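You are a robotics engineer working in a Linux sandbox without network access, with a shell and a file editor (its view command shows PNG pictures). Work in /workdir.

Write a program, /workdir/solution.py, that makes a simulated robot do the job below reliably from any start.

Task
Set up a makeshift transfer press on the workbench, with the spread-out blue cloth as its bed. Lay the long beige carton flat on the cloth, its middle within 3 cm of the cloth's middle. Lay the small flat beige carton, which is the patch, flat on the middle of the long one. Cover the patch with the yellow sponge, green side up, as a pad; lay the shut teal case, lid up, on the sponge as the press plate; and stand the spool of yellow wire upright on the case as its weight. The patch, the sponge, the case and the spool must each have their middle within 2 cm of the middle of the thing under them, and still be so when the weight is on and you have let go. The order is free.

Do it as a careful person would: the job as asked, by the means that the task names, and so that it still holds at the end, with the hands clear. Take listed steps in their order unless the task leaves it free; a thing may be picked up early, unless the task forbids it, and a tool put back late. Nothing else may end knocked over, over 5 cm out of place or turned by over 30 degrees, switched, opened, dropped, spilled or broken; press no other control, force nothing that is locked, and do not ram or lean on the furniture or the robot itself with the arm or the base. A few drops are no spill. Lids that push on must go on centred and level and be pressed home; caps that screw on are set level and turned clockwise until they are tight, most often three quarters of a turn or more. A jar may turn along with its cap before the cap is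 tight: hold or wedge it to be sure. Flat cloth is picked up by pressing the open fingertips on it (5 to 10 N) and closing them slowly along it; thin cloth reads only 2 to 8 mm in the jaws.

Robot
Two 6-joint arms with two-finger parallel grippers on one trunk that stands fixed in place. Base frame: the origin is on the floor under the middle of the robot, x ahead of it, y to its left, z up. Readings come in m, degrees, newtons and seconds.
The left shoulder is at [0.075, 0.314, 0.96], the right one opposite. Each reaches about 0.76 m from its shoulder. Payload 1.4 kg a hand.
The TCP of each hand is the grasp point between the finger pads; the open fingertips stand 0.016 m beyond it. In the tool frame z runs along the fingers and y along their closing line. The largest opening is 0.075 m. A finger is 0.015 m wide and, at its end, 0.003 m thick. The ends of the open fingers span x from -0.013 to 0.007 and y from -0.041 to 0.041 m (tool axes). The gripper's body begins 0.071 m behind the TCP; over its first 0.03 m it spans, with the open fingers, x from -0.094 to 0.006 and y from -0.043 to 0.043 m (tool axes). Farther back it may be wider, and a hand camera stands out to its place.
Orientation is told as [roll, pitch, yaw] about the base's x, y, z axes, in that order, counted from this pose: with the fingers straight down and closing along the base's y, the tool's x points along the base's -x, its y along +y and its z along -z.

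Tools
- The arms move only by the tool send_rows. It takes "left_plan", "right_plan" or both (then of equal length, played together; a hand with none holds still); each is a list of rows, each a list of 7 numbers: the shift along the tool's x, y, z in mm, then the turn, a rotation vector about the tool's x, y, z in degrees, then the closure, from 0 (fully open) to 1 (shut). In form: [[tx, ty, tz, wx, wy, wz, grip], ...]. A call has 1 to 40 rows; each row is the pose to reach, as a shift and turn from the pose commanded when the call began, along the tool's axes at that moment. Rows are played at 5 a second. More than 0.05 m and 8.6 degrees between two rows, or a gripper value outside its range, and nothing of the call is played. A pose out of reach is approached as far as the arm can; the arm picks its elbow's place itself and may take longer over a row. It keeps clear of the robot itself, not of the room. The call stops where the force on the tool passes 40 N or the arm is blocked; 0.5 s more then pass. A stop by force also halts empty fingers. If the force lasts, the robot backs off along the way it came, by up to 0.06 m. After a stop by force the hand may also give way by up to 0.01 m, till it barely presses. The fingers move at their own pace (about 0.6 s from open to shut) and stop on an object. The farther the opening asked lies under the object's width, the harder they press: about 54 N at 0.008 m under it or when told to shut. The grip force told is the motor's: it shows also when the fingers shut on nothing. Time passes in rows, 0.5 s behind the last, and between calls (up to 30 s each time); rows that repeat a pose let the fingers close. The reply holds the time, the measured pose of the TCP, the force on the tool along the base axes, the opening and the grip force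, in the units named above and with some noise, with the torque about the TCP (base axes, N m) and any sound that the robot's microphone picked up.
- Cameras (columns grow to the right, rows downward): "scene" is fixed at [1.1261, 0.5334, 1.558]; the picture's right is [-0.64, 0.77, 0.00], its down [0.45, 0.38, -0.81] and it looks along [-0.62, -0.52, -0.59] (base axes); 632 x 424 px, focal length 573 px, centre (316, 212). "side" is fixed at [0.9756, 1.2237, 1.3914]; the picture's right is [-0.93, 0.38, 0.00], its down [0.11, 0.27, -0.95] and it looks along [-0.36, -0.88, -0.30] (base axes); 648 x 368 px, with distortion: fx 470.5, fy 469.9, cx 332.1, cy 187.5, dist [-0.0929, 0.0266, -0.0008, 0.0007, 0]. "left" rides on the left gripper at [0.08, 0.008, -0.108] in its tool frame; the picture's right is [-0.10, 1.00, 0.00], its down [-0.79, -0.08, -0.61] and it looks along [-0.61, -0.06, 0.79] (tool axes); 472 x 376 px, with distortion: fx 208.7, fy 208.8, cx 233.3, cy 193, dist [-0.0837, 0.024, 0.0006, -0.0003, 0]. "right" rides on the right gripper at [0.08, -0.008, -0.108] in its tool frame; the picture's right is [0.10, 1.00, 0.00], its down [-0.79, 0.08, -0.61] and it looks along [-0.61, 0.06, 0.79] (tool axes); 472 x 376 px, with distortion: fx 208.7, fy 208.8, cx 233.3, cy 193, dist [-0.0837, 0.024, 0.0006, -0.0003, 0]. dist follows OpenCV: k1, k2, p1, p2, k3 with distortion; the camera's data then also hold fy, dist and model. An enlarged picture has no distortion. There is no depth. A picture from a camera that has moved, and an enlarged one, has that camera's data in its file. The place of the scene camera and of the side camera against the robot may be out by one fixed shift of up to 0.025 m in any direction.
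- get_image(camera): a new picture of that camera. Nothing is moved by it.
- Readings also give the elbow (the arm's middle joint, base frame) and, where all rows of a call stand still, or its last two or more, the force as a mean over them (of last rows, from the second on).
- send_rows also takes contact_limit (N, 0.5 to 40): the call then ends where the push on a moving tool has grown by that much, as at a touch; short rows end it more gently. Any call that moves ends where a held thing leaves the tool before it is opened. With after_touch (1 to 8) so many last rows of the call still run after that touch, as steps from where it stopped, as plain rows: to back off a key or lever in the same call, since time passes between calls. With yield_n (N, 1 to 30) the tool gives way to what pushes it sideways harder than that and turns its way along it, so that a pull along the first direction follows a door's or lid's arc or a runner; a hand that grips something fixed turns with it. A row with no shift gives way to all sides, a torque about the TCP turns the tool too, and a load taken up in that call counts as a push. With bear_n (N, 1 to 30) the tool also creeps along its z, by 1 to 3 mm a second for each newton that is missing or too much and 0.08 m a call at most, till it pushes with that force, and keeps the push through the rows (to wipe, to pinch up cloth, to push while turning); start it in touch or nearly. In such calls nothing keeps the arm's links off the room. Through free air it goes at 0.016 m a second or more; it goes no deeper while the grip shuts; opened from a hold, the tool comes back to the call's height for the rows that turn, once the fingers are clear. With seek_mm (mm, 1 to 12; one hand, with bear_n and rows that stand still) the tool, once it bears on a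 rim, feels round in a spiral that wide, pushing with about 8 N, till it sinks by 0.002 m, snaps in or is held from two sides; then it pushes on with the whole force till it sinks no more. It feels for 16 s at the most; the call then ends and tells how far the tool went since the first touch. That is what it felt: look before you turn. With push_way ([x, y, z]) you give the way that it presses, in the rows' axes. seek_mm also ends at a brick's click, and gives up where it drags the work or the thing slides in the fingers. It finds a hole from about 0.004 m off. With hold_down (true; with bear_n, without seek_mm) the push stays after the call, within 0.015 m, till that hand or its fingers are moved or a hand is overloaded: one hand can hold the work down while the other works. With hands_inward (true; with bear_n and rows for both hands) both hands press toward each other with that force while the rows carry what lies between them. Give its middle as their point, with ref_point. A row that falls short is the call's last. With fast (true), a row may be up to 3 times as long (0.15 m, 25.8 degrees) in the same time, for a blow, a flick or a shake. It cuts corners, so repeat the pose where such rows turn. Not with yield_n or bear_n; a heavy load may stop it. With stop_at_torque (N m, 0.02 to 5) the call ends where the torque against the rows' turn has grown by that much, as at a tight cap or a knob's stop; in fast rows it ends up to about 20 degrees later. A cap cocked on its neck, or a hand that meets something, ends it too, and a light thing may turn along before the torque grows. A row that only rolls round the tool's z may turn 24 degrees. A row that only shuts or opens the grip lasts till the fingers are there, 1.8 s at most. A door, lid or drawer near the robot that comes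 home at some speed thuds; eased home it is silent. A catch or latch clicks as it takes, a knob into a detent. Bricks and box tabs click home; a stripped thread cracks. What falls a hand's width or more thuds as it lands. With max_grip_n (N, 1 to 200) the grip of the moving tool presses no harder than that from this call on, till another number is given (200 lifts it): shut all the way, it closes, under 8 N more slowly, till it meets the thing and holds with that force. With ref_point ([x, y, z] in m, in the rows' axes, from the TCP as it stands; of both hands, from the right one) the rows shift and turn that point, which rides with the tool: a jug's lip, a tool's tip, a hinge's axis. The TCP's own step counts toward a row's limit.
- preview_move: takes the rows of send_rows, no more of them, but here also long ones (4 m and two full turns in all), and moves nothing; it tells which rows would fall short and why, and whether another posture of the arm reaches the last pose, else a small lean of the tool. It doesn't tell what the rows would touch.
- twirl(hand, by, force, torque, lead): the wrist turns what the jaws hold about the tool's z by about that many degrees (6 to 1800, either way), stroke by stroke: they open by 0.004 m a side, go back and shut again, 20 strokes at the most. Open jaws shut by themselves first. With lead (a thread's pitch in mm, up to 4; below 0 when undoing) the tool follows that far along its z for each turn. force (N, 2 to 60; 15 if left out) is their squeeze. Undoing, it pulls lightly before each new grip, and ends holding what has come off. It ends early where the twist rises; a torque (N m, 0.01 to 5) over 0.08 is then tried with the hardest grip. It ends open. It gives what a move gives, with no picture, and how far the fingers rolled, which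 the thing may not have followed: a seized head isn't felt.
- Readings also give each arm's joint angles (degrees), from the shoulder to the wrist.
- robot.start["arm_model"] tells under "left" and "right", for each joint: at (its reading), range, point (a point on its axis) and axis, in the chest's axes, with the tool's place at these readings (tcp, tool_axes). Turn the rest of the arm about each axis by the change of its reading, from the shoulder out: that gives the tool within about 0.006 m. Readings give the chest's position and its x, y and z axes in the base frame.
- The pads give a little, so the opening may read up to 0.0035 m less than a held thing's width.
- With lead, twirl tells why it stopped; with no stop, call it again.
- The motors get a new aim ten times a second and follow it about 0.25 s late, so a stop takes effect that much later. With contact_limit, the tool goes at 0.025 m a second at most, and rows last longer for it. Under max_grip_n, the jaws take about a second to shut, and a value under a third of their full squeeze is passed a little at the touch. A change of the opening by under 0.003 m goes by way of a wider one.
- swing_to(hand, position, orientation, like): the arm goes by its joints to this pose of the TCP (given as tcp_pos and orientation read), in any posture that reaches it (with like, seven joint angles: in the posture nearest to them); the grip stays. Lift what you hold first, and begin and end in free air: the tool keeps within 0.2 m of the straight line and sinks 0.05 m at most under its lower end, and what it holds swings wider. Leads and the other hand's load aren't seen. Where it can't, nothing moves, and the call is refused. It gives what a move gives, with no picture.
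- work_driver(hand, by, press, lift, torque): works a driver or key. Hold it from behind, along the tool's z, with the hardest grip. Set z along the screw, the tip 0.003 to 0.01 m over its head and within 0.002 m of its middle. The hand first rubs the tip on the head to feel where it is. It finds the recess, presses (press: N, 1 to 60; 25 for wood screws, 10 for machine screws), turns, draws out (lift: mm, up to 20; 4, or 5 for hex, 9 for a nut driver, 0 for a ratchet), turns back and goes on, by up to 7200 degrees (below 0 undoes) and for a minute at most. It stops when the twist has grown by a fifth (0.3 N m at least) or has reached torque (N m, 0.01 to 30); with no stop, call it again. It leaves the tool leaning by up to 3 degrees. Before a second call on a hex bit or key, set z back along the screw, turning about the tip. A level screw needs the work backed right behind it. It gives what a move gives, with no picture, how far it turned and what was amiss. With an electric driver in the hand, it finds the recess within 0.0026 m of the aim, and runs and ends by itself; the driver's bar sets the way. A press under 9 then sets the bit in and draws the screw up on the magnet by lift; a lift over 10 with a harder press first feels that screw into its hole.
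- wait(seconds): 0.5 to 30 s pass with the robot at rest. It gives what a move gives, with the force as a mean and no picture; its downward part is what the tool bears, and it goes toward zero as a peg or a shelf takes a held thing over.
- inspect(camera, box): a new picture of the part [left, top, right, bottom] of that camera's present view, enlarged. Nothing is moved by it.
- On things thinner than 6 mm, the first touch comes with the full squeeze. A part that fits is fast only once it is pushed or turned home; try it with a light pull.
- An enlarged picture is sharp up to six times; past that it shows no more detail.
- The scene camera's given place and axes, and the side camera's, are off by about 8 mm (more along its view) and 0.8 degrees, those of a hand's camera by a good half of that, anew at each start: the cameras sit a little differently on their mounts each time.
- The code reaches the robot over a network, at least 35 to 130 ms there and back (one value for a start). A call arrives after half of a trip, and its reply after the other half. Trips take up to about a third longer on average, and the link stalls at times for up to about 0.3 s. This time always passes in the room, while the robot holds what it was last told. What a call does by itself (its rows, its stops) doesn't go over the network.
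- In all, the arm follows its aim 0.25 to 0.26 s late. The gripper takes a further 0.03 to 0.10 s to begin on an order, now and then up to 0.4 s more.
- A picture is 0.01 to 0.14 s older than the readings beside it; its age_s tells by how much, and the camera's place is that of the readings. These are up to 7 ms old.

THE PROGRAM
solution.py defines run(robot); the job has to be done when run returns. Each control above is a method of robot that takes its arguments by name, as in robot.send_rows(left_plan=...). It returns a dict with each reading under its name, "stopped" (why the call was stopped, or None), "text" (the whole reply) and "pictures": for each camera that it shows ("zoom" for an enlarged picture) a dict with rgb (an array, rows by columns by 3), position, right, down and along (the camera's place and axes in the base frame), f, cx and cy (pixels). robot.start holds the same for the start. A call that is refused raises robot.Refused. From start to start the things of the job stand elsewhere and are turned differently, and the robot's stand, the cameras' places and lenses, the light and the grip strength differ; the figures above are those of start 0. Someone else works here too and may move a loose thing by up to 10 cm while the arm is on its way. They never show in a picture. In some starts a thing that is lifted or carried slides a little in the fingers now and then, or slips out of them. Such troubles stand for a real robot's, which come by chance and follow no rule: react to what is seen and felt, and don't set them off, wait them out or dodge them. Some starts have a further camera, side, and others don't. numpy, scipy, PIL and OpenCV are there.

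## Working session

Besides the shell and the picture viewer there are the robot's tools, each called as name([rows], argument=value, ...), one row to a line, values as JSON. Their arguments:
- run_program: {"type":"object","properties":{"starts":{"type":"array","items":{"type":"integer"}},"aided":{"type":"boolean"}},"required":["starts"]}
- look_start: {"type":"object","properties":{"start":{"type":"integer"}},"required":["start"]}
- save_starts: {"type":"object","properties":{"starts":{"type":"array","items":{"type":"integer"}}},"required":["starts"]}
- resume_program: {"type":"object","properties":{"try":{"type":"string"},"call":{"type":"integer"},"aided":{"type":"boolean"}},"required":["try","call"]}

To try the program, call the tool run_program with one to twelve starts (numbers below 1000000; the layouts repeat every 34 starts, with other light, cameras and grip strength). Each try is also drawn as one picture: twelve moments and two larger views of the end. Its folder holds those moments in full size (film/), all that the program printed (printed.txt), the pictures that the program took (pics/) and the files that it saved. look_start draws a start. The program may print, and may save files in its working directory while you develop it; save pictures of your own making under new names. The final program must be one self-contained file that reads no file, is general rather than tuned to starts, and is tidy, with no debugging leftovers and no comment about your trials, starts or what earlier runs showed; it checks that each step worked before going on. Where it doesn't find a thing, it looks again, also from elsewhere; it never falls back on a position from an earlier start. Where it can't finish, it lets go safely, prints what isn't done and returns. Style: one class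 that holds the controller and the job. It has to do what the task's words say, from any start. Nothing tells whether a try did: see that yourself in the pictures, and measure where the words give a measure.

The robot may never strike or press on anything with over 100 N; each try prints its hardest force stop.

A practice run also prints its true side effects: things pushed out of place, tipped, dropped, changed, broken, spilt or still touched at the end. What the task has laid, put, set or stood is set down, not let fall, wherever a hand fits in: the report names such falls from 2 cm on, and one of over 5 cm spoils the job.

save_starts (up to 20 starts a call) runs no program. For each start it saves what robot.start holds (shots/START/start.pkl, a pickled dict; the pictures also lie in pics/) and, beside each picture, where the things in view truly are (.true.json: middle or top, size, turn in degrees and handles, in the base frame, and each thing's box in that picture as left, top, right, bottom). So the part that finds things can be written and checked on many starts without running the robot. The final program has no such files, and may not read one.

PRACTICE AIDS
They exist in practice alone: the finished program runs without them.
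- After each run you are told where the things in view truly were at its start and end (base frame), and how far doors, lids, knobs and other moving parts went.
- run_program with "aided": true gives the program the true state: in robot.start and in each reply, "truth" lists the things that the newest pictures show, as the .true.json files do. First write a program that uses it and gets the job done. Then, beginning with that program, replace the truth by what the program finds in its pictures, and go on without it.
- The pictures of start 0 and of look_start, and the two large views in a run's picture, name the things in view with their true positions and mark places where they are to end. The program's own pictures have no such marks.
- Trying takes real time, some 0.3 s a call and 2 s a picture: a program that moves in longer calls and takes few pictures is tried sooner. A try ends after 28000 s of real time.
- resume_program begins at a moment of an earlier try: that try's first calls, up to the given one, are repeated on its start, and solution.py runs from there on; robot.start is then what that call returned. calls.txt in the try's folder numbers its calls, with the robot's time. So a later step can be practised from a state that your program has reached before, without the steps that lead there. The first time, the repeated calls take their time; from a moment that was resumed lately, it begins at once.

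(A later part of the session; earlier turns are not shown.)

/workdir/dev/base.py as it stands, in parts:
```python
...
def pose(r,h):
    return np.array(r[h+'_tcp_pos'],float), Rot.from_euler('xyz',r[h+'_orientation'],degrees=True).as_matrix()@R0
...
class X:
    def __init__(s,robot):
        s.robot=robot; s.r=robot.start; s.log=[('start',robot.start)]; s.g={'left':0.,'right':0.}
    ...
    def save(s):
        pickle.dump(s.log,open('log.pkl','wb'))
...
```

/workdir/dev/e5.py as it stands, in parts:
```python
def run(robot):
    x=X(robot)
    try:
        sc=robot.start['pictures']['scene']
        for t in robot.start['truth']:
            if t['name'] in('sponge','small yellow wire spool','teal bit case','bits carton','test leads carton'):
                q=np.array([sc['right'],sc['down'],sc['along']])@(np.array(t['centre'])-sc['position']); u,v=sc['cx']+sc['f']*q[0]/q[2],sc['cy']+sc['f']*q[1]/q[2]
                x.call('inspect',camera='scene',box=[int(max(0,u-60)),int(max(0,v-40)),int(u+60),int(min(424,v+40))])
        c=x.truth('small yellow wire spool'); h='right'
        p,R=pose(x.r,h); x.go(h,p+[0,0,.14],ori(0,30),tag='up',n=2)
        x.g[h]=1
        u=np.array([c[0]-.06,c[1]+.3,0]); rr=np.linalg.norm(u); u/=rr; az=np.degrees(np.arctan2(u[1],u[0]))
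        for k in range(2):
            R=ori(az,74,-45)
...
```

View /workdir/dev/v.png

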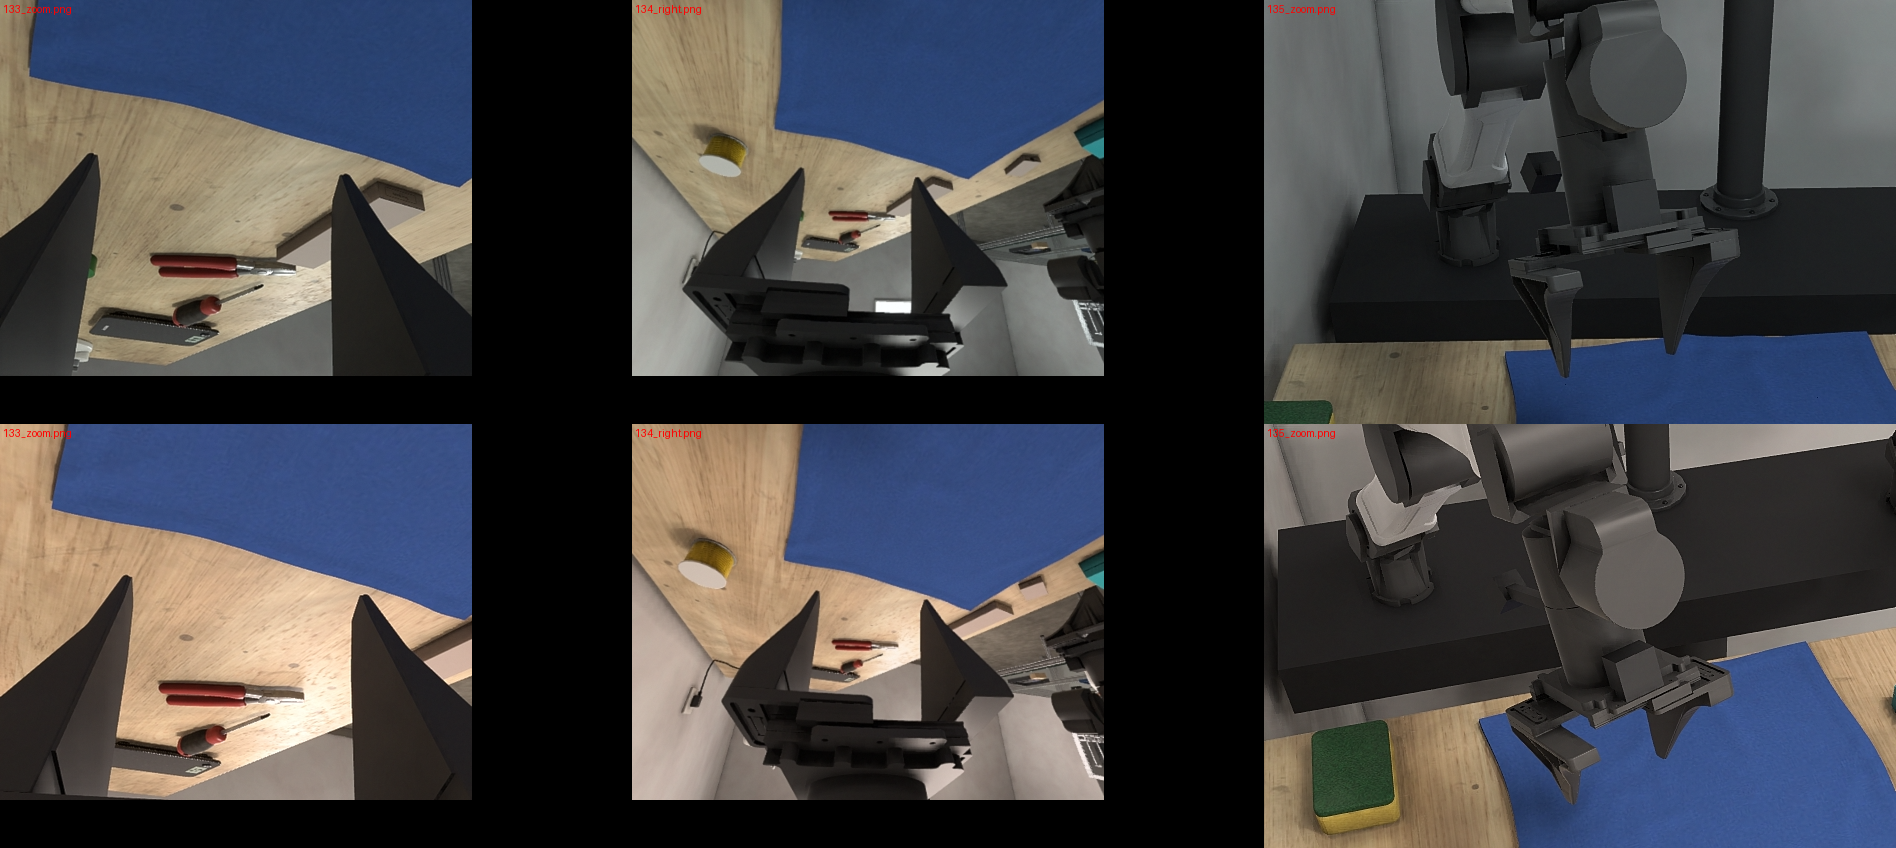

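```bash
cd /workdir
python - <<'E'
import pickle,numpy as np
L=pickle.load(open('runs/008_start1/log.pkl','rb'))
for t,r in L[-4:-1]:
    for k,p in r['pictures'].items(): print(k,{a:(b if a!='rgb' else b.shape) for a,b in p.items()})
print({k:v for k,v in L[0][1].items() if k not in('pictures','arm_model','truth','text')})
print([t for t in L[0][1]['truth'] if t['name'] in('sponge','teal bit case','bit case lid','small yellow wire spool')])
E
python - <<'E'
from PIL import Image
ims=[Image.open(f'/workdir/runs/007_start{s}/pics/00{k}_zoom.png').crop((150,90,480,360)).resize((660,540),Image.LANCZOS) for s in (4,10) for k in (3,4,5)]
M=Image.new('RGB',(1980,1080))
for i,m in enumerate(ims): M.paste(m,(i%3*660,i//3*540))
M.save('/workdir/dev/v.png')
E
```

```text
zoom {'position': array([ 0.4123, -0.1935,  1.0921]), 'right': array([-0.398 ,  0.9168, -0.0302]), 'down': array([0.4948, 0.2423, 0.8346]), 'along': array([ 0.7725,  0.3173, -0.55  ]), 'f': 452.0, 'cx': 231.8, 'cy': 208.9, 'age_s': 0.032, 'rgb': (376, 472, 3)}
right {'position': array([ 0.4125, -0.1929,  1.0925]), 'right': array([-0.3984,  0.9168, -0.0298]), 'down': array([0.4924, 0.2413, 0.8363]), 'along': array([ 0.7738,  0.3185, -0.5475]), 'f': 208.7, 'cx': 233.3, 'cy': 193.0, 'fy': 208.8, 'dist': array([-0.0837,  0.024 ,  0.0006, -0.0003,  0.    ]), 'model': 'radial', 'age_s': 0.016, 'rgb': (376, 472, 3)}
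zoom {'position': array([ 1.2385, -0.1474,  1.4987]), 'right': array([0.0184, 0.9998, 0.    ]), 'down': array([ 0.5822, -0.0107, -0.813 ]), 'along': array([-0.8129,  0.015 , -0.5823]), 'f': 1235.4, 'cx': 356.0, 'cy': 391.0, 'age_s': 0.078, 'rgb': (424, 632, 3)}
{'stopped': None, 'clock': 0.0, 'left_tcp_pos': [0.4963, 0.3013, 0.8856], 'left_orientation': [0.4, 0.2, -0.3], 'left_contact_force': [-0.6, -0.3, -0.9], 'left_torque': [0.02, 0.03, -0.01], 'left_finger_gap': 0.0749, 'left_grip_force': 0.1, 'left_joint angles': [0.0, 52.3, 0.0, 50.5, 77.4, 90.4, -0.3], 'left_elbow': [0.2897, 0.2977, 1.1183], 'right_tcp_pos': [0.4941, -0.2992, 1.0339], 'right_orientation': [-0.5, -27.9, 0.6], 'right_contact_force': [-0.5, -0.4, 0.5], 'right_torque': [-0.02, 0.0, -0.01], 'right_finger_gap': 0.0748, 'right_grip_force': 0.1, 'right_joint angles': [0.3, 21.2, 0.0, 68.7, 62.2, 90.4, -0.3], 'right_elbow': [0.1732, -0.2994, 1.2043], 'chest position': [-0.0, 0.0001, 0.9601], 'chest axes': [[1.0, 0.0, 0.0], [0.0, 1.0, 0.0], [0.0, 0.0, 1.0]]}
[{'name': 'sponge', 'centre': [0.481, -0.404, 0.916], 'corners': [[0.436, -0.374, 0.929], [0.436, -0.434, 0.903], [0.526, -0.434, 0.903], [0.526, -0.374, 0.903]], 'top_z': 0.932}, {'name': 'teal bit case', 'centre': [0.445, 0.155, 0.908], 'size': [0.05, 0.07, 0.016], 'yaw': 90.0, 'tilt': 0, 'foot_top_z': [0.9, 0.916]}, {'name': 'small yellow wire spool', 'centre': [0.73, -0.289, 0.92], 'size': [0.056, 0.056, 0.04], 'yaw': -61.0, 'tilt': 0, 'foot_top_z': [0.9, 0.94]}, {'name': 'bit case lid', 'centre': [0.445, 0.155, 0.921], 'size': [0.05, 0.07, 0.01], 'yaw': 90.0, 'tilt': 0, 'foot_top_z': [0.916, 0.926]}]
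```

View /workdir/dev/v.png

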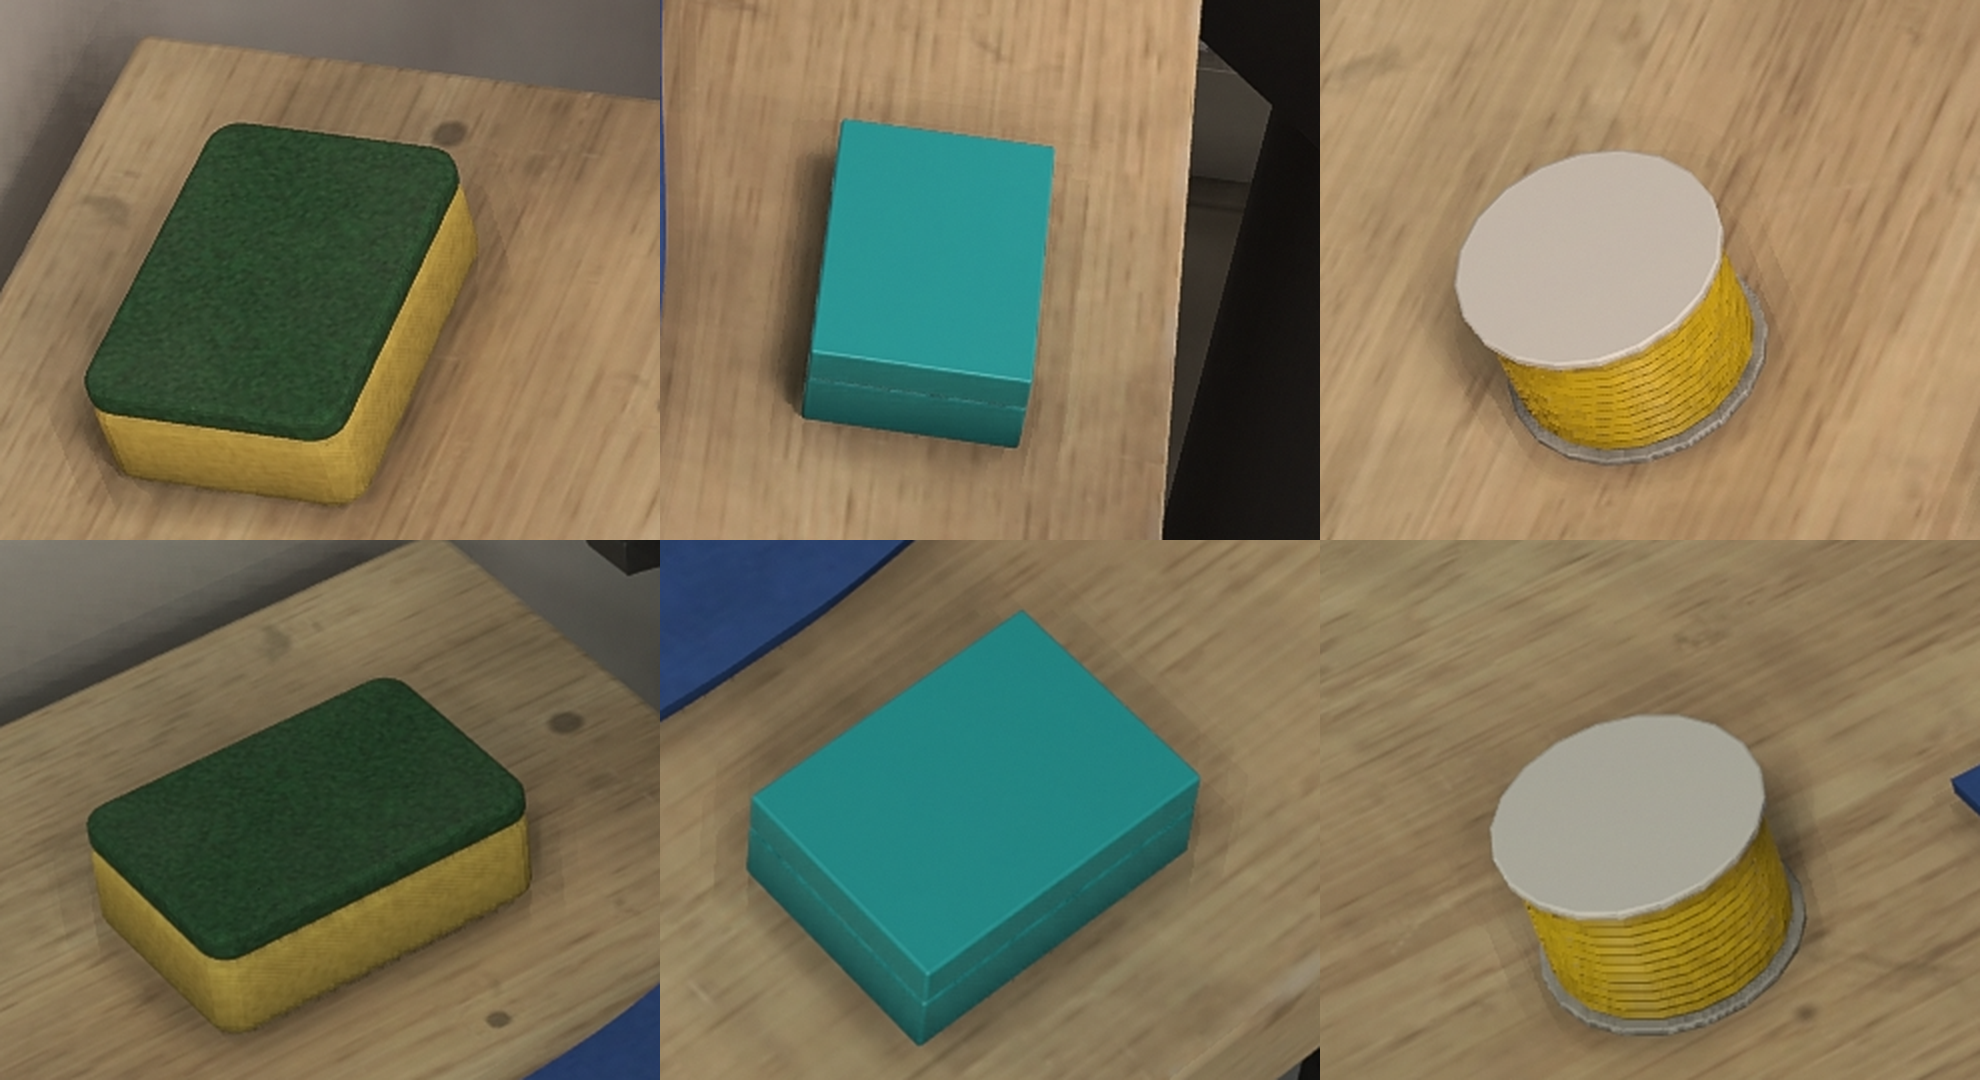

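```bash
mkdir -p /workdir/dev/src; cd /workdir/dev; cat > src/a_geom.py <<'E'
"""Stack a makeshift transfer press on the blue cloth: long carton, patch, sponge, case, spool.

The scene camera tells roughly where things lie.  Every grasp and every setting-down is then
steered by the camera on the hand, by fitting the things' known shapes to its pictures.
Poses are 4 x 4 matrices in metres; a thing's pose is that of the middle of its underside.
"""
from itertools import product
from types import SimpleNamespace

import cv2
import numpy as np
from scipy.spatial import ConvexHull
from scipy.spatial.transform import Rotation

UP = np.array([0.0, 0.0, 1.0])
FINGERS_DOWN = np.diag([-1.0, 1.0, -1.0])


def frame(position=(0, 0, 0), axes=np.eye(3)):
    """Pose (or array of poses) from position and axes."""
    position, axes = np.asarray(position, float), np.asarray(axes, float)
    pose = np.zeros(np.broadcast_shapes(position.shape[:-1], axes.shape[:-2]) + (4, 4))
    pose[..., :3, :3], pose[..., :3, 3], pose[..., 3, 3] = axes, position, 1
    return pose


def turn(axis, degrees):
    """Rotation matrix (or array of them) about the x, y or z axis."""
    vectors = np.radians(np.asarray(degrees, float))[..., None] * np.eye(3)["xyz".index(axis)]
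    return Rotation.from_rotvec(vectors.reshape(-1, 3)).as_matrix().reshape(vectors.shape + (3,))


def carry(pose, points):
    """Points given in a pose's own frame, told in the frame around it."""
    return points @ np.swapaxes(pose[..., :3, :3], -1, -2) + pose[..., None, :3, 3]


def nudge(pose, shift, twist=(0, 0, 0), pivot=None):
    """The pose turned by a rotation vector about the pivot (else about itself), then shifted."""
    axes = Rotation.from_rotvec(twist).as_matrix()
    pivot = pose[..., :3, 3] if pivot is None else pivot
    return frame((pose[..., :3, 3] - pivot) @ axes.T + pivot + shift, axes @ pose[..., :3, :3])


def unit(vectors):
    return vectors / (np.linalg.norm(vectors, axis=-1, keepdims=True) + 1e-12)


def heading(vector):
    return np.degrees(np.arctan2(vector[..., 1], vector[..., 0]))


def wrap(degrees, period=360):
    return (degrees + period / 2) % period - period / 2


def ramp(value, zero, one):
    return np.clip((value - zero) / (one - zero), 0, 1)


def slab(length, width, low, high, corner=0.0):
    """Corner points of a block whose upright edges are rounded."""
    angles = np.radians(np.arange(7.5, 360, 15))
    round_part = np.stack([np.cos(angles), np.sin(angles)], 1)
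    ring = np.sign(round_part) * [length / 2 - corner, width / 2 - corner] + corner * round_part
    return np.array([(x, y, z) for z in (low, high) for x, y in np.unique(ring, axis=0)])


def solid(points, colour=None):
    """A convex part: its bounding planes, and points along its edges with the faces that meet there."""
    hull = ConvexHull(points)
    samples = []
    for face, other in product(range(len(hull.simplices)), range(3)):
        beside = hull.neighbors[face, other]
        normals = hull.equations[[face, beside], :3]
        if face < beside and normals[0] @ normals[1] < 0.9999:
            start, end = points[np.delete(hull.simplices[face], other)]
            count = int(np.ceil(np.linalg.norm(end - start) / 0.004))
            samples += [(start + (end - start) * (k + 0.5) / count, unit(end - start), *normals)
                        for k in range(count)]
    spots, along, first, second = np.swapaxes(samples, 0, 1)
    return SimpleNamespace(colour=colour, corners=points, planes=np.unique(hull.equations.round(7), axis=0),
                           spots=spots, along=along, first=first, second=second)

E
cat > src/b_things.py <<'E'

BENCH = 0.900
CLOTH_TOP = BENCH + 0.006
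LONG, PATCH, SPONGE, CASE, SPOOL = LAYERS = ("long carton", "patch", "sponge", "case", "spool")
SIZE = {LONG: (0.168, 0.049, 0.016), PATCH: (0.042, 0.030, 0.012), SPONGE: (0.096, 0.066, 0.032),
        CASE: (0.070, 0.050, 0.026), SPOOL: (0.056, 0.056, 0.040)}
PARTS = {
    LONG: [solid(slab(0.168, 0.049, 0, 0.016), "beige")],
    PATCH: [solid(slab(0.042, 0.030, 0, 0.012), "beige")],
    SPONGE: [solid(slab(0.095, 0.065, 0.001, 0.029, 0.009), "yellow"),
             solid(slab(0.096, 0.066, 0.027, 0.0315, 0.009), "green")],
    CASE: [solid(slab(0.070, 0.050, 0, 0.026), "teal")],
    SPOOL: [solid(slab(0.050, 0.050, 0.002, 0.039, 0.025), "yellow"),
            solid(slab(0.056, 0.056, 0.038, 0.040, 0.028), "white")],
}
# Ranges of log(red / green) and log(blue / green), counted from the colour of the bench's wood:
# (none below, full from, full up to, none above).
COLOURS = {
    "blue": ((-0.85, -0.65, -0.30, -0.15), (0.30, 0.50, 2.0, 3.0)),
    "teal": ((-5.0, -4.0, -0.70, -0.35), (0.00, 0.12, 0.55, 0.70)),
    "green": ((-1.10, -0.90, -0.36, -0.15), (-0.70, -0.50, 0.02, 0.14)),
    "yellow": ((-0.45, -0.25, 0.20, 0.32), (-5.0, -4.0, -0.40, -0.15)),
    "beige": ((-0.14, -0.07, 0.10, 0.20), (0.03, 0.12, 0.24, 0.36)),
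    "white": ((-0.27, -0.19, -0.02, 0.06), (0.05, 0.14, 0.28, 0.38)),
}
CLOTH_TINT = np.array([-0.52, 0.75, -0.70])

E
cat > src/c_vision.py <<'E'
    # ------------------------------------------------------------------ pictures

    def view_of(self, camera, picture):
        """An undistorted, white-balanced picture with the pose of its camera."""
        rgb, focal, centre = picture["rgb"], picture["f"], np.array([picture["cx"], picture["cy"]])
        if "dist" in picture:
            lens = np.array([[focal, 0, centre[0]], [0, picture["fy"], centre[1]], [0, 0, 1]])
            ideal = np.array([[focal, 0, centre[0]], [0, focal, centre[1]], [0, 0, 1]])
            rgb = cv2.undistort(rgb, lens, np.array(picture["dist"]), None, ideal)
        rgb = rgb.astype(np.float32)
        red, green, blue = cv2.split(np.log(cv2.GaussianBlur(rgb, (0, 0), 0.7) + 4))
        tint = cv2.merge([red - green, blue - green, green])
        cloth = (tint[..., 1] > 0.3) & (abs(tint[..., 0] + 0.425) < 0.225) & (green > 3.7)
        if camera not in self.casts and cloth.sum() > 1500:
            self.casts[camera] = np.median(tint[cloth], axis=0) - CLOTH_TINT
        tint -= self.casts.get(camera, (0.22, -0.28, 5.1))
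        likeness = {colour: np.minimum(np.interp(tint[..., 0], reds, (0, 1, 1, 0)),
                                       np.interp(tint[..., 1], blues, (0, 1, 1, 0))).astype(np.float32)
                    for colour, (reds, blues) in COLOURS.items()}
        likeness["beige"] *= ramp(tint[..., 2], -1.7, -1.3)
        likeness["white"] *= ramp(tint[..., 2], -0.9, -0.5)
        axes = Rotation.from_matrix(np.array([picture["right"], picture["down"], picture["along"]]).T)
        return SimpleNamespace(rgb=rgb, tint=tint, likeness=likeness, focal=focal, centre=centre,
                               pose=frame(picture["position"], axes.as_matrix()))

    @staticmethod
    def project(view, points):
        """Pixels and depths of points."""
        local = (points - view.pose[:3, 3]) @ view.pose[:3, :3]
        depth = np.maximum(local[..., 2], 1e-3)
        return view.centre + view.focal * local[..., :2] / depth[..., None], depth

    @staticmethod
    def unproject(view, pixels, height):
        """Where the rays through the pixels meet a level plane; rays that miss it end far away."""
        rays = np.c_[(pixels - view.centre) / view.focal, np.ones(len(pixels))] @ view.pose[:3, :3].T
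        return view.pose[:3, 3] + rays * (height - view.pose[2, 3]) / np.minimum(rays[:, 2:], -1e-3)

    @staticmethod
    def sample(image, pixels):
        """Values of an image between its pixels; zero outside it."""
        grid = np.clip(pixels, -9, 9999).astype(np.float32).reshape(len(pixels), -1, 2)
        return cv2.remap(image, grid, None, cv2.INTER_LINEAR).reshape(pixels.shape[:-1] + image.shape[2:])

    @staticmethod
    def hidden(eye, points, part, pose):
        """Which points a part hides from the eye."""
        inverse = np.linalg.inv(pose)
        eye, points = carry(inverse, eye[None])[0], carry(inverse, points)
        rate = (points - eye) @ part.planes[:, :3].T + 1e-12
        meet = -(part.planes[:, :3] @ eye + part.planes[:, 3]) / rate
        enter = np.where(rate < 0, meet, 0).max(1)
        return enter < np.minimum(np.where(rate > 0, meet, np.inf).min(1), 0.995)

    def edges(self, view, name, pose, screens=()):
        """Per part of a thing: the edge points in sight, their outward directions, and which are outline."""
        eye, size = view.pose[:3, 3], np.array(view.rgb.shape[1::-1])
        for part in PARTS[name]:
            points, axes = carry(pose, part.spots), pose[:3, :3].T
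            rays = unit(points - eye)
            facing = [np.sum(rays * (normal @ axes), 1) for normal in (part.first, part.second)]
            outline = facing[0] * facing[1] < 0
            crease = (np.maximum(*facing) < -0.1) & (np.sum(part.first * part.second, 1) < 0.5)
            crease &= len(PARTS[name]) == 1
            pixels, depth = self.project(view, points)
            keep = (outline | crease) & (depth > 0.02) & np.all((pixels > 5) & (pixels < size - 6), 1)
            for screen, place in [*screens, *((other, pose) for other in PARTS[name] if other is not part)]:
                keep[keep] = ~self.hidden(eye, points[keep], screen, place)
            outward = unit(np.cross(part.along @ axes, rays))
            outward *= np.where(np.sum(outward * ((part.first + part.second) @ axes), 1) < 0, -1, 1)[:, None]
            if keep.any():
                yield part.colour, points[keep], outward[keep], outline[keep]

    def find_edges(self, view, colour, points, outward, outline, reach):
        """Search across each expected edge.  Gives its image normal, its offset in pixels and its strength."""
        pixels, depth = self.project(view, points)
        across = self.project(view, points + 1e-4 * outward)[0] - pixels
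        normal = unit(across)
        reach = np.clip(reach * view.focal / depth, 1.5, 24)[:, None]
        steps = np.arange(-np.ceil(reach.max()) - 4, np.ceil(reach.max()) + 5)
        grid = (pixels[:, None, None] + steps[:, None, None] * normal[:, None, None]
                + np.array([-1.2, 0, 1.2])[:, None] * (normal[:, None, None, ::-1] * [1, -1]))
        rgb, tint, like = (self.sample(image, grid).mean(2) for image in (view.rgb, view.tint, view.likeness[colour]))
        contrast = np.linalg.norm((tint[:, 2:] - tint[:, :-2]) * [1, 1, 0.5], axis=2)
        peak = (contrast[:, 3:-3] >= contrast[:, 2:-4]) & (contrast[:, 3:-3] >= contrast[:, 4:-2])
        inner, outer = np.maximum(like[:, 1:-7], like[:, 2:-6]), np.minimum(like[:, 6:-2], like[:, 7:-1])
        fits = np.where(outline[:, None], (0.15 + 0.85 * inner) * (1 - 0.5 * outer), 0.6 * np.sqrt(inner * outer))
        strength = peak * ramp(contrast[:, 3:-3], 0.02, 0.14) * fits * (abs(steps[4:-4]) <= reach + 0.5)
        best = np.argmax(strength * np.exp(-0.5 * (steps[4:-4] / reach) ** 2), 1)
        rows = np.arange(len(points))
        change = np.diff(rgb[rows[:, None], best[:, None] + np.arange(2, 7)], axis=1)
        weight = np.maximum(np.sum(change * change.sum(1, keepdims=True), 2), 0) + 1e-6
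        offset = steps[4:-4][best] + weight @ [-1.5, -0.5, 0.5, 1.5] / weight.sum(1)
        return normal, offset, strength[rows, best]

    def fit(self, view, poses, spreads, camera_spread, pivot, screens=(), reach=0.006):
        """Move the things and the camera until the things' edges lie on the picture's.

        A spread tells how far a pose may be off: three shifts (m), then three turns (rad).  The
        view's pose is changed in place.  Gives the new poses, and the share of each thing's
        outline that was found.
        """
        names, start = list(poses), view.pose
        prior = 1 / (np.concatenate([camera_spread, *(spreads[name] for name in names)]) + 1e-6) ** 2
        state, moved, found = np.zeros(len(prior)), dict(poses), {}
        for span in np.geomspace(reach, 0.001, 8):
            information, pull = np.diag(prior), -prior * state
            for k, name in enumerate(names, 1):
                others = [(part, moved[other]) for other in names if other != name for part in PARTS[other]]
                hits = []
                for colour, points, outward, outline in self.edges(view, name, moved[name], [*screens, *others]):
                    normal, offset, strength = self.find_edges(view, colour, points, outward, outline, span)
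                    pixels, depth = self.project(view, points)
                    slope = np.c_[normal, -np.sum(normal * (pixels - view.centre), 1) / view.focal]
                    slope = slope @ view.pose[:3, :3].T
                    pixel = depth / view.focal
                    miss, noise = offset * pixel, np.hypot(0.0004, 0.4 * pixel)
                    rates = np.zeros((len(points), len(state)))
                    rates[:, :6] = -np.c_[slope, np.cross(points - pivot - state[:3], slope)]
                    rates[:, 6 * k:6 * k + 6] = np.c_[slope, np.cross(points - moved[name][:3, 3], slope)]
                    weight = 0.3 * strength / noise ** 2 / (1 + (miss / np.hypot(noise, span / 3)) ** 2)
                    information += rates.T @ (rates * weight[:, None])
                    pull += rates.T @ (weight * miss)
                    hits += list((ramp(strength, 0.1, 0.4) * (abs(miss) < 2.5 * noise))[outline])
                found[name] = np.sum(hits) / max(len(hits), 12)
            state += np.linalg.solve(information, pull)
            view.pose = nudge(start, state[:3], state[3:6], pivot)
            moved = {name: nudge(poses[name], state[6 * k:6 * k + 3], state[6 * k + 3:6 * k + 6])
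                     for k, name in enumerate(names, 1)}
        return moved, found

    def match(self, view, poses, shifts, screens=()):
        """How well the things' colours fill their outlines, for each of many trial shifts (0 to 1)."""
        total, count = np.zeros(len(shifts)), 0
        for name, pose in poses.items():
            others = [(part, poses[other]) for other in poses if other != name for part in PARTS[other]]
            for colour, points, outward, outline in self.edges(view, name, pose, [*screens, *others]):
                chosen = np.flatnonzero(outline)[::2]
                if len(chosen):
                    rim, step = points[chosen] + shifts[:, None], 0.004 * outward[chosen]
                    inner, outer = (self.sample(view.likeness[colour], self.project(view, rim + side * step)[0])
                                    for side in (-1, 1))
                    total += np.sum(inner * (1 - 0.8 * outer), 1)
                    count += len(chosen)
        return total / max(count, 12)

E
cat > tv.py <<'E'
import pickle,sys,glob,time,numpy as np
np.set_printoptions(precision=2,suppress=True,linewidth=200)
src=open('/workdir/dev/src/a_geom.py').read()+open('/workdir/dev/src/b_things.py').read()+'class P:\n    def __init__(s): s.casts={}\n'+open('/workdir/dev/src/c_vision.py').read()
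exec(src)
TN={LONG:'test leads carton',PATCH:'bits carton',SPONGE:'sponge',CASE:'teal bit case',SPOOL:'small yellow wire spool'}
def true_poses(truth):
    T={t['name']:t for t in truth}; B={}
    for k,n in TN.items():
        if n not in T: continue
        t=T[n]; c=np.array(t['centre'],float)
        if k==SPONGE:
            C=np.array(t['corners']); e=max((C[1]-C[0],C[2]-C[1]),key=lambda e:np.hypot(*e[:2])); yaw=heading(e); c[2]-=.016
        else: yaw=t['yaw']+90; c[2]=t['foot_top_z'][0]
        B[k]=frame(c,turn('z',yaw))
    return B
def draw(p,view,poses,screens=(),z=2):
    im=cv2.resize(view.rgb.astype(np.uint8),None,fx=z,fy=z,interpolation=cv2.INTER_CUBIC)
    for n,T in poses.items():
        oth=[(q,poses[o]) for o in poses if o!=n for q in PARTS[o]]
        for col,pts,out,ol in p.edges(view,n,T,[*screens,*oth]):
            nr,off,st=p.find_edges(view,col,pts,out,ol,.001); px=p.project(view,pts)[0]
            for a,s,o in zip(px,st,off): cv2.circle(im,tuple(int(round(((v+.5)*z-.5)*8)) for v in a),10,(0,255,0) if s>.25 else (255,0,0),-1,cv2.LINE_AA,3)
    return im
def sheet(ims,cols,out='/workdir/dev/v.png'):
    h=max(i.shape[0] for i in ims); w=max(i.shape[1] for i in ims); M=np.zeros((h*((len(ims)+cols-1)//cols),w*cols,3),np.uint8)
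    for k,i in enumerate(ims): M[k//cols*h:k//cols*h+i.shape[0],k%cols*w:k%cols*w+i.shape[1]]=i
    cv2.imwrite(out,M[...,::-1])
E
cat > t1.py <<'E'
from tv import *
ims=[]
for s in (4,10):
    L=pickle.load(open(f'/workdir/runs/007_start{s}/log.pkl','rb')); p=P(); B=true_poses(L[0][1]['truth'])
    v=p.view_of('scene',L[0][1]['pictures']['scene']); print(p.casts)
    g=np.array(list(product(np.arange(-.05,.051,.004),np.arange(-.05,.051,.004),[0])))
    sc=p.match(v,B,g); v.pose=nudge(v.pose,-g[sc.argmax()])
    t=time.time(); m,f=p.fit(v,B,{n:np.array([.0005,.0005,0,0,0,.01]) for n in B},[.03]*3+[.02]*3,v.pose[:3,3],reach=.008); print(sc.max(),f,time.time()-t,(v.pose[:3,3]-L[0][1]['pictures']['scene']['position'])*1000)
    for tag,r in L[1:6]:
        z=p.view_of('scene',r['pictures']['zoom']); z.pose=v.pose
        n=min(B,key=lambda n:np.linalg.norm(p.project(z,B[n][:3,3])[0]-[316,212]))
        m,f=p.fit(z,{n:B[n]},{n:np.array([.003,.003,0,0,0,.03])},[0]*6,z.pose[:3,3],reach=.004); print(n,f,(m[n]-B[n])[:3,3]*1000)
        if n in (SPONGE,SPOOL,CASE): ims.append(draw(p,z,m)[180:720,300:960])
sheet(ims,3)
E
python t1.py
```

```text
{'scene': array([ 0.19, -0.27,  5.06])}
0.49212886492411295 {'long carton': np.float64(0.9570832477293341), 'patch': np.float64(0.6855652229589535), 'sponge': np.float64(0.7933501156275732), 'case': np.float64(1.0), 'spool': np.float64(0.7417415968469672)} 0.14948415756225586 [-5.21  1.19 22.52]
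long carton {'long carton': np.float64(1.0)} [ 0.24  1.73 -0.  ]
patch {'patch': np.float64(0.665678157182106)} [-0.62  1.63 -0.  ]
sponge {'sponge': np.float64(0.71744649598473)} [-0.44  2.   -0.  ]
case {'case': np.float64(1.0)} [-1.16  0.92 -0.  ]
spool {'spool': np.float64(0.7657657657657657)} [-0.25  1.28 -0.  ]
{'scene': array([ 0.13, -0.28,  5.05])}
0.4473076359372297 {'long carton': np.float64(0.979186363569725), 'patch': np.float64(0.655828191854066), 'sponge': np.float64(0.8027952315492762), 'case': np.float64(0.9736842105263158), 'spool': np.float64(0.7410714296357972)} 0.11351323127746582 [ 3.92 -1.24 20.48]
long carton {'long carton': np.float64(0.9904761904761905)} [ 0.74  0.72 -0.  ]
patch {'patch': np.float64(0.9401763186837535)} [ 0.25  0.97 -0.  ]
sponge {'sponge': np.float64(0.6929209908573991)} [-0.3   1.99 -0.  ]
case {'case': np.float64(1.0)} [-1.09  0.59 -0.  ]
spool {'spool': np.float64(0.7678571428571429)} [ 0.53  1.34 -0.  ]
```

View /workdir/dev/v.png

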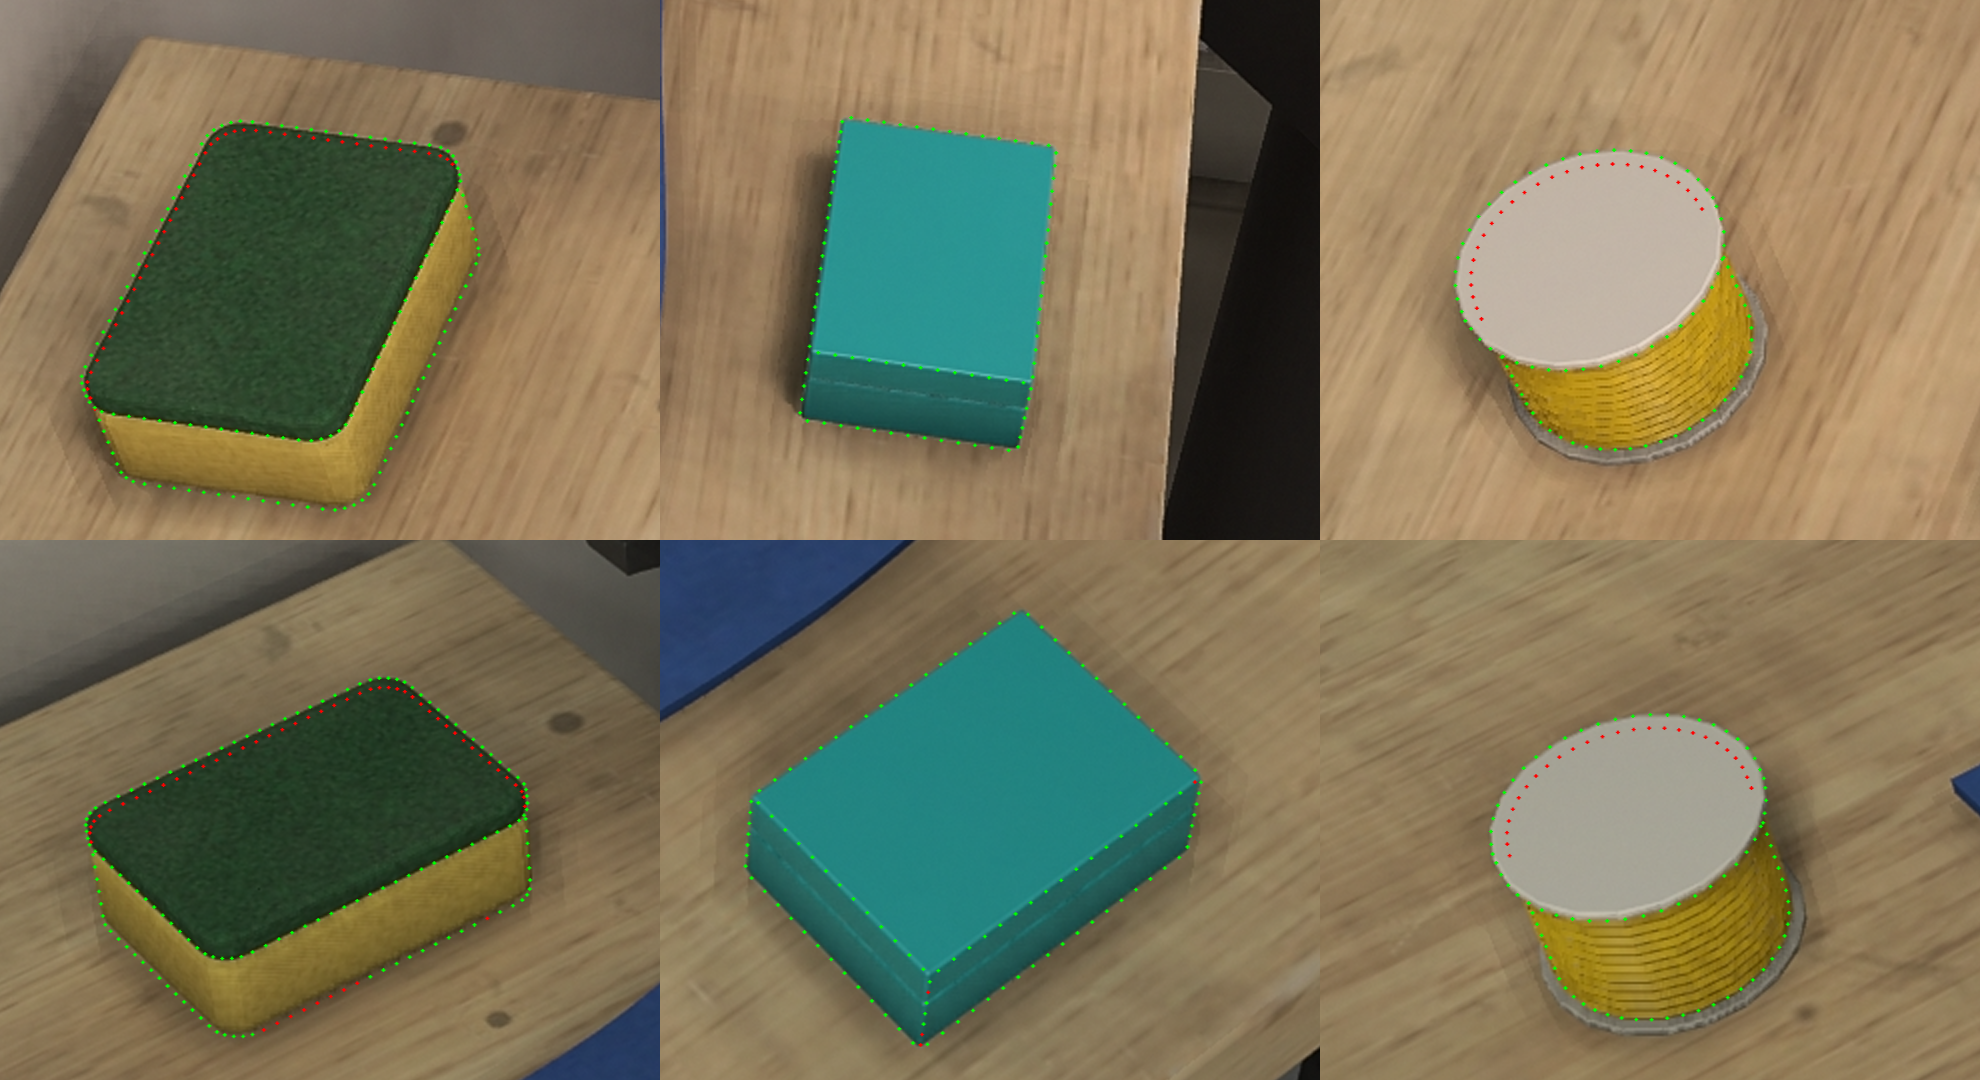

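```bash
cd /workdir/dev; python - <<'E'
import re
s=open('src/c_vision.py').read()
s=s.replace('''        return enter < np.minimum(np.where(rate > 0, meet, np.inf).min(1), 0.995)''','''        return enter < np.minimum(np.where(rate > 0, meet, np.inf).min(1),
                                  1 - 0.0002 / np.linalg.norm(points - eye, axis=1))''')
s=s.replace('''            rgb = cv2.undistort(rgb, lens, np.array(picture["dist"]), None, ideal)
''','''            rgb = cv2.undistort(rgb, lens, np.array(picture["dist"]), None, ideal)
''').replace('focal=focal, centre=centre,','focal=focal, centre=centre - 0.5,')
open('src/c_vision.py','w').write(s)
s=open('src/a_geom.py').read()
a=s.index('def slab'); b=s.index('def solid')
s=s[:a]+'''def slab(length, width, levels, corner=0.0):
    """Corner points of a block with rounded upright edges; each level is a height and an inset."""
    angles = np.radians(np.arange(7.5, 360, 15))
    circle = np.stack([np.cos(angles), np.sin(angles)], 1)
    core = np.sign(circle) * [length / 2 - corner, width / 2 - corner]
    return np.array([(x, y, height) for height, inset in levels
                     for x, y in np.unique(core + (corner - inset) * circle, axis=0)])


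'''+s[b:]
open('src/a_geom.py','w').write(s)
s=open('src/b_things.py').read()
a=s.index('PARTS = {'); b=s.index('# Ranges')
s=s[:a]+'''PARTS = {
    LONG: [solid(slab(0.168, 0.049, [(0, 0), (0.016, 0)]), "beige")],
    PATCH: [solid(slab(0.042, 0.030, [(0, 0), (0.012, 0)]), "beige")],
    SPONGE: [solid(slab(0.095, 0.065, [(0.001, 0.002), (0.003, 0), (0.029, 0)], 0.009), "yellow"),
             solid(slab(0.096, 0.066, [(0.027, 0), (0.030, 0), (0.032, 0.002)], 0.009), "green")],
    CASE: [solid(slab(0.070, 0.050, [(0, 0), (0.026, 0)]), "teal")],
    SPOOL: [solid(slab(0.050, 0.050, [(0.002, 0), (0.039, 0)], 0.025), "yellow"),
            solid(slab(0.056, 0.056, [(0.038, 0), (0.040, 0)], 0.028), "white")],
}
'''+s[b:]
open('src/b_things.py','w').write(s)
E
python t1.py; cat > t2.py <<'E'
from tv import *
import tv
from scipy.optimize import least_squares
D=[]
for s in (4,10):
    L=pickle.load(open(f'/workdir/runs/007_start{s}/log.pkl','rb')); p=P(); B=true_poses(L[0][1]['truth'])
    v=p.view_of('scene',L[0][1]['pictures']['scene'])
    g=np.array(list(product(np.arange(-.05,.051,.004),np.arange(-.05,.051,.004),[0])))
    sc=p.match(v,B,g); v.pose=nudge(v.pose,-g[sc.argmax()])
    m,f=p.fit(v,B,{n:np.array([.0005,.0005,0,0,0,.01]) for n in B},[.03]*3+[.02]*3,v.pose[:3,3],reach=.008)
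    for tag,r in L[1:6]:
        z=p.view_of('scene',r['pictures']['zoom']); z.pose=v.pose
        n=min(B,key=lambda n:np.linalg.norm(p.project(z,B[n][:3,3])[0]-[316,212]))
        D.append((n,p,z,B[n]))
def sponge(x):
    l,w,c,lo,g,b1,b2=np.array(x)/1000
    return [solid(slab(l-.0002,w-.0002,[(0,b1),(b1,0),(.029,0)],c),'yellow'),solid(slab(l,w,[(g,0),(.032-b2,0),(.032,b2)],c),'green')]
def spool(x):
    d,D_,lo,hi=np.array(x)/1000
    return [solid(slab(d,d,[(lo,0),(.039,0)],d/2),'yellow'),solid(slab(D_,D_,[(hi,0),(.04,0)],D_/2),'white')]
def cost(name):
    R=[]
    for n,p,z,T in D:
        if n!=name: continue
        m,f=p.fit(z,{n:T},{n:np.array([.003,.003,0,0,0,.03])},[0]*6,z.pose[:3,3],reach=.003)
        for e in p.edges(z,n,m[n]):
            _,off,st=p.find_edges(z,*e,.002); R+=list(np.minimum(abs(off[st>.2]),3)*p.project(z,e[1][st>.2])[1]/z.focal*1000)
    return np.mean(R)
for name,mk,x in ((SPONGE,sponge,[95,65,9,0,27,2,2]),(SPOOL,spool,[50,56,2,38])):
    x=np.array(x,float); PARTS[name]=mk(x); best=cost(name); print(x,best)
    for st in (1,1,.5,.5,.25):
        for i in range(len(x)):
            for d in (st,-st):
                y=x.copy(); y[i]+=d
                try: PARTS[name]=mk(y); c=cost(name)
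                except Exception: continue
                if c<best-1e-4: x,best=y,c; break
    print(x,best)
E
python t2.py
```

```text
{'scene': array([ 0.19, -0.27,  5.06])}
0.5316666095814806 {'long carton': np.float64(0.963344876537499), 'patch': np.float64(0.6851522366487868), 'sponge': np.float64(0.9452054794520548), 'case': np.float64(1.0), 'spool': np.float64(0.9568625679203107)} 0.2877838611602783 [-5.61 -0.29 23.73]
long carton {'long carton': np.float64(1.0)} [ 0.3   0.41 -0.  ]
patch {'patch': np.float64(0.6656541677234779)} [-0.59  0.3  -0.  ]
sponge {'sponge': np.float64(0.9983498346587838)} [-0.19  0.21  0.  ]
case {'case': np.float64(1.0)} [-1.12 -0.43 -0.  ]
spool {'spool': np.float64(0.9888138907797196)} [ 0.07 -0.4  -0.  ]
{'scene': array([ 0.13, -0.28,  5.05])}
0.49114813440937105 {'long carton': np.float64(0.9797831757314763), 'patch': np.float64(0.7356469129957047), 'sponge': np.float64(0.8705337639568614), 'case': np.float64(0.9736842105263158), 'spool': np.float64(0.9573643415473229)} 0.1335291862487793 [ 2.58 -2.01 21.64]
long carton {'long carton': np.float64(1.0)} [ 0.69 -0.44 -0.  ]
patch {'patch': np.float64(0.9416073255145673)} [ 0.18 -0.13 -0.  ]
sponge {'sponge': np.float64(0.9989224589871172)} [-0.12  0.52  0.  ]
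case {'case': np.float64(1.0)} [-1.14 -0.51 -0.  ]
spool {'spool': np.float64(1.0)} [ 0.71 -0.28 -0.  ]
[95. 65.  9.  0. 27.  2.  2.] 0.5223623355928407
[96.   65.5   9.   -0.5  25.75  2.25  2.  ] 0.1503098557378196
[50. 56.  2. 38.] 0.273825851144944
[51.25 56.    3.75 39.  ] 0.15784925815545367
```

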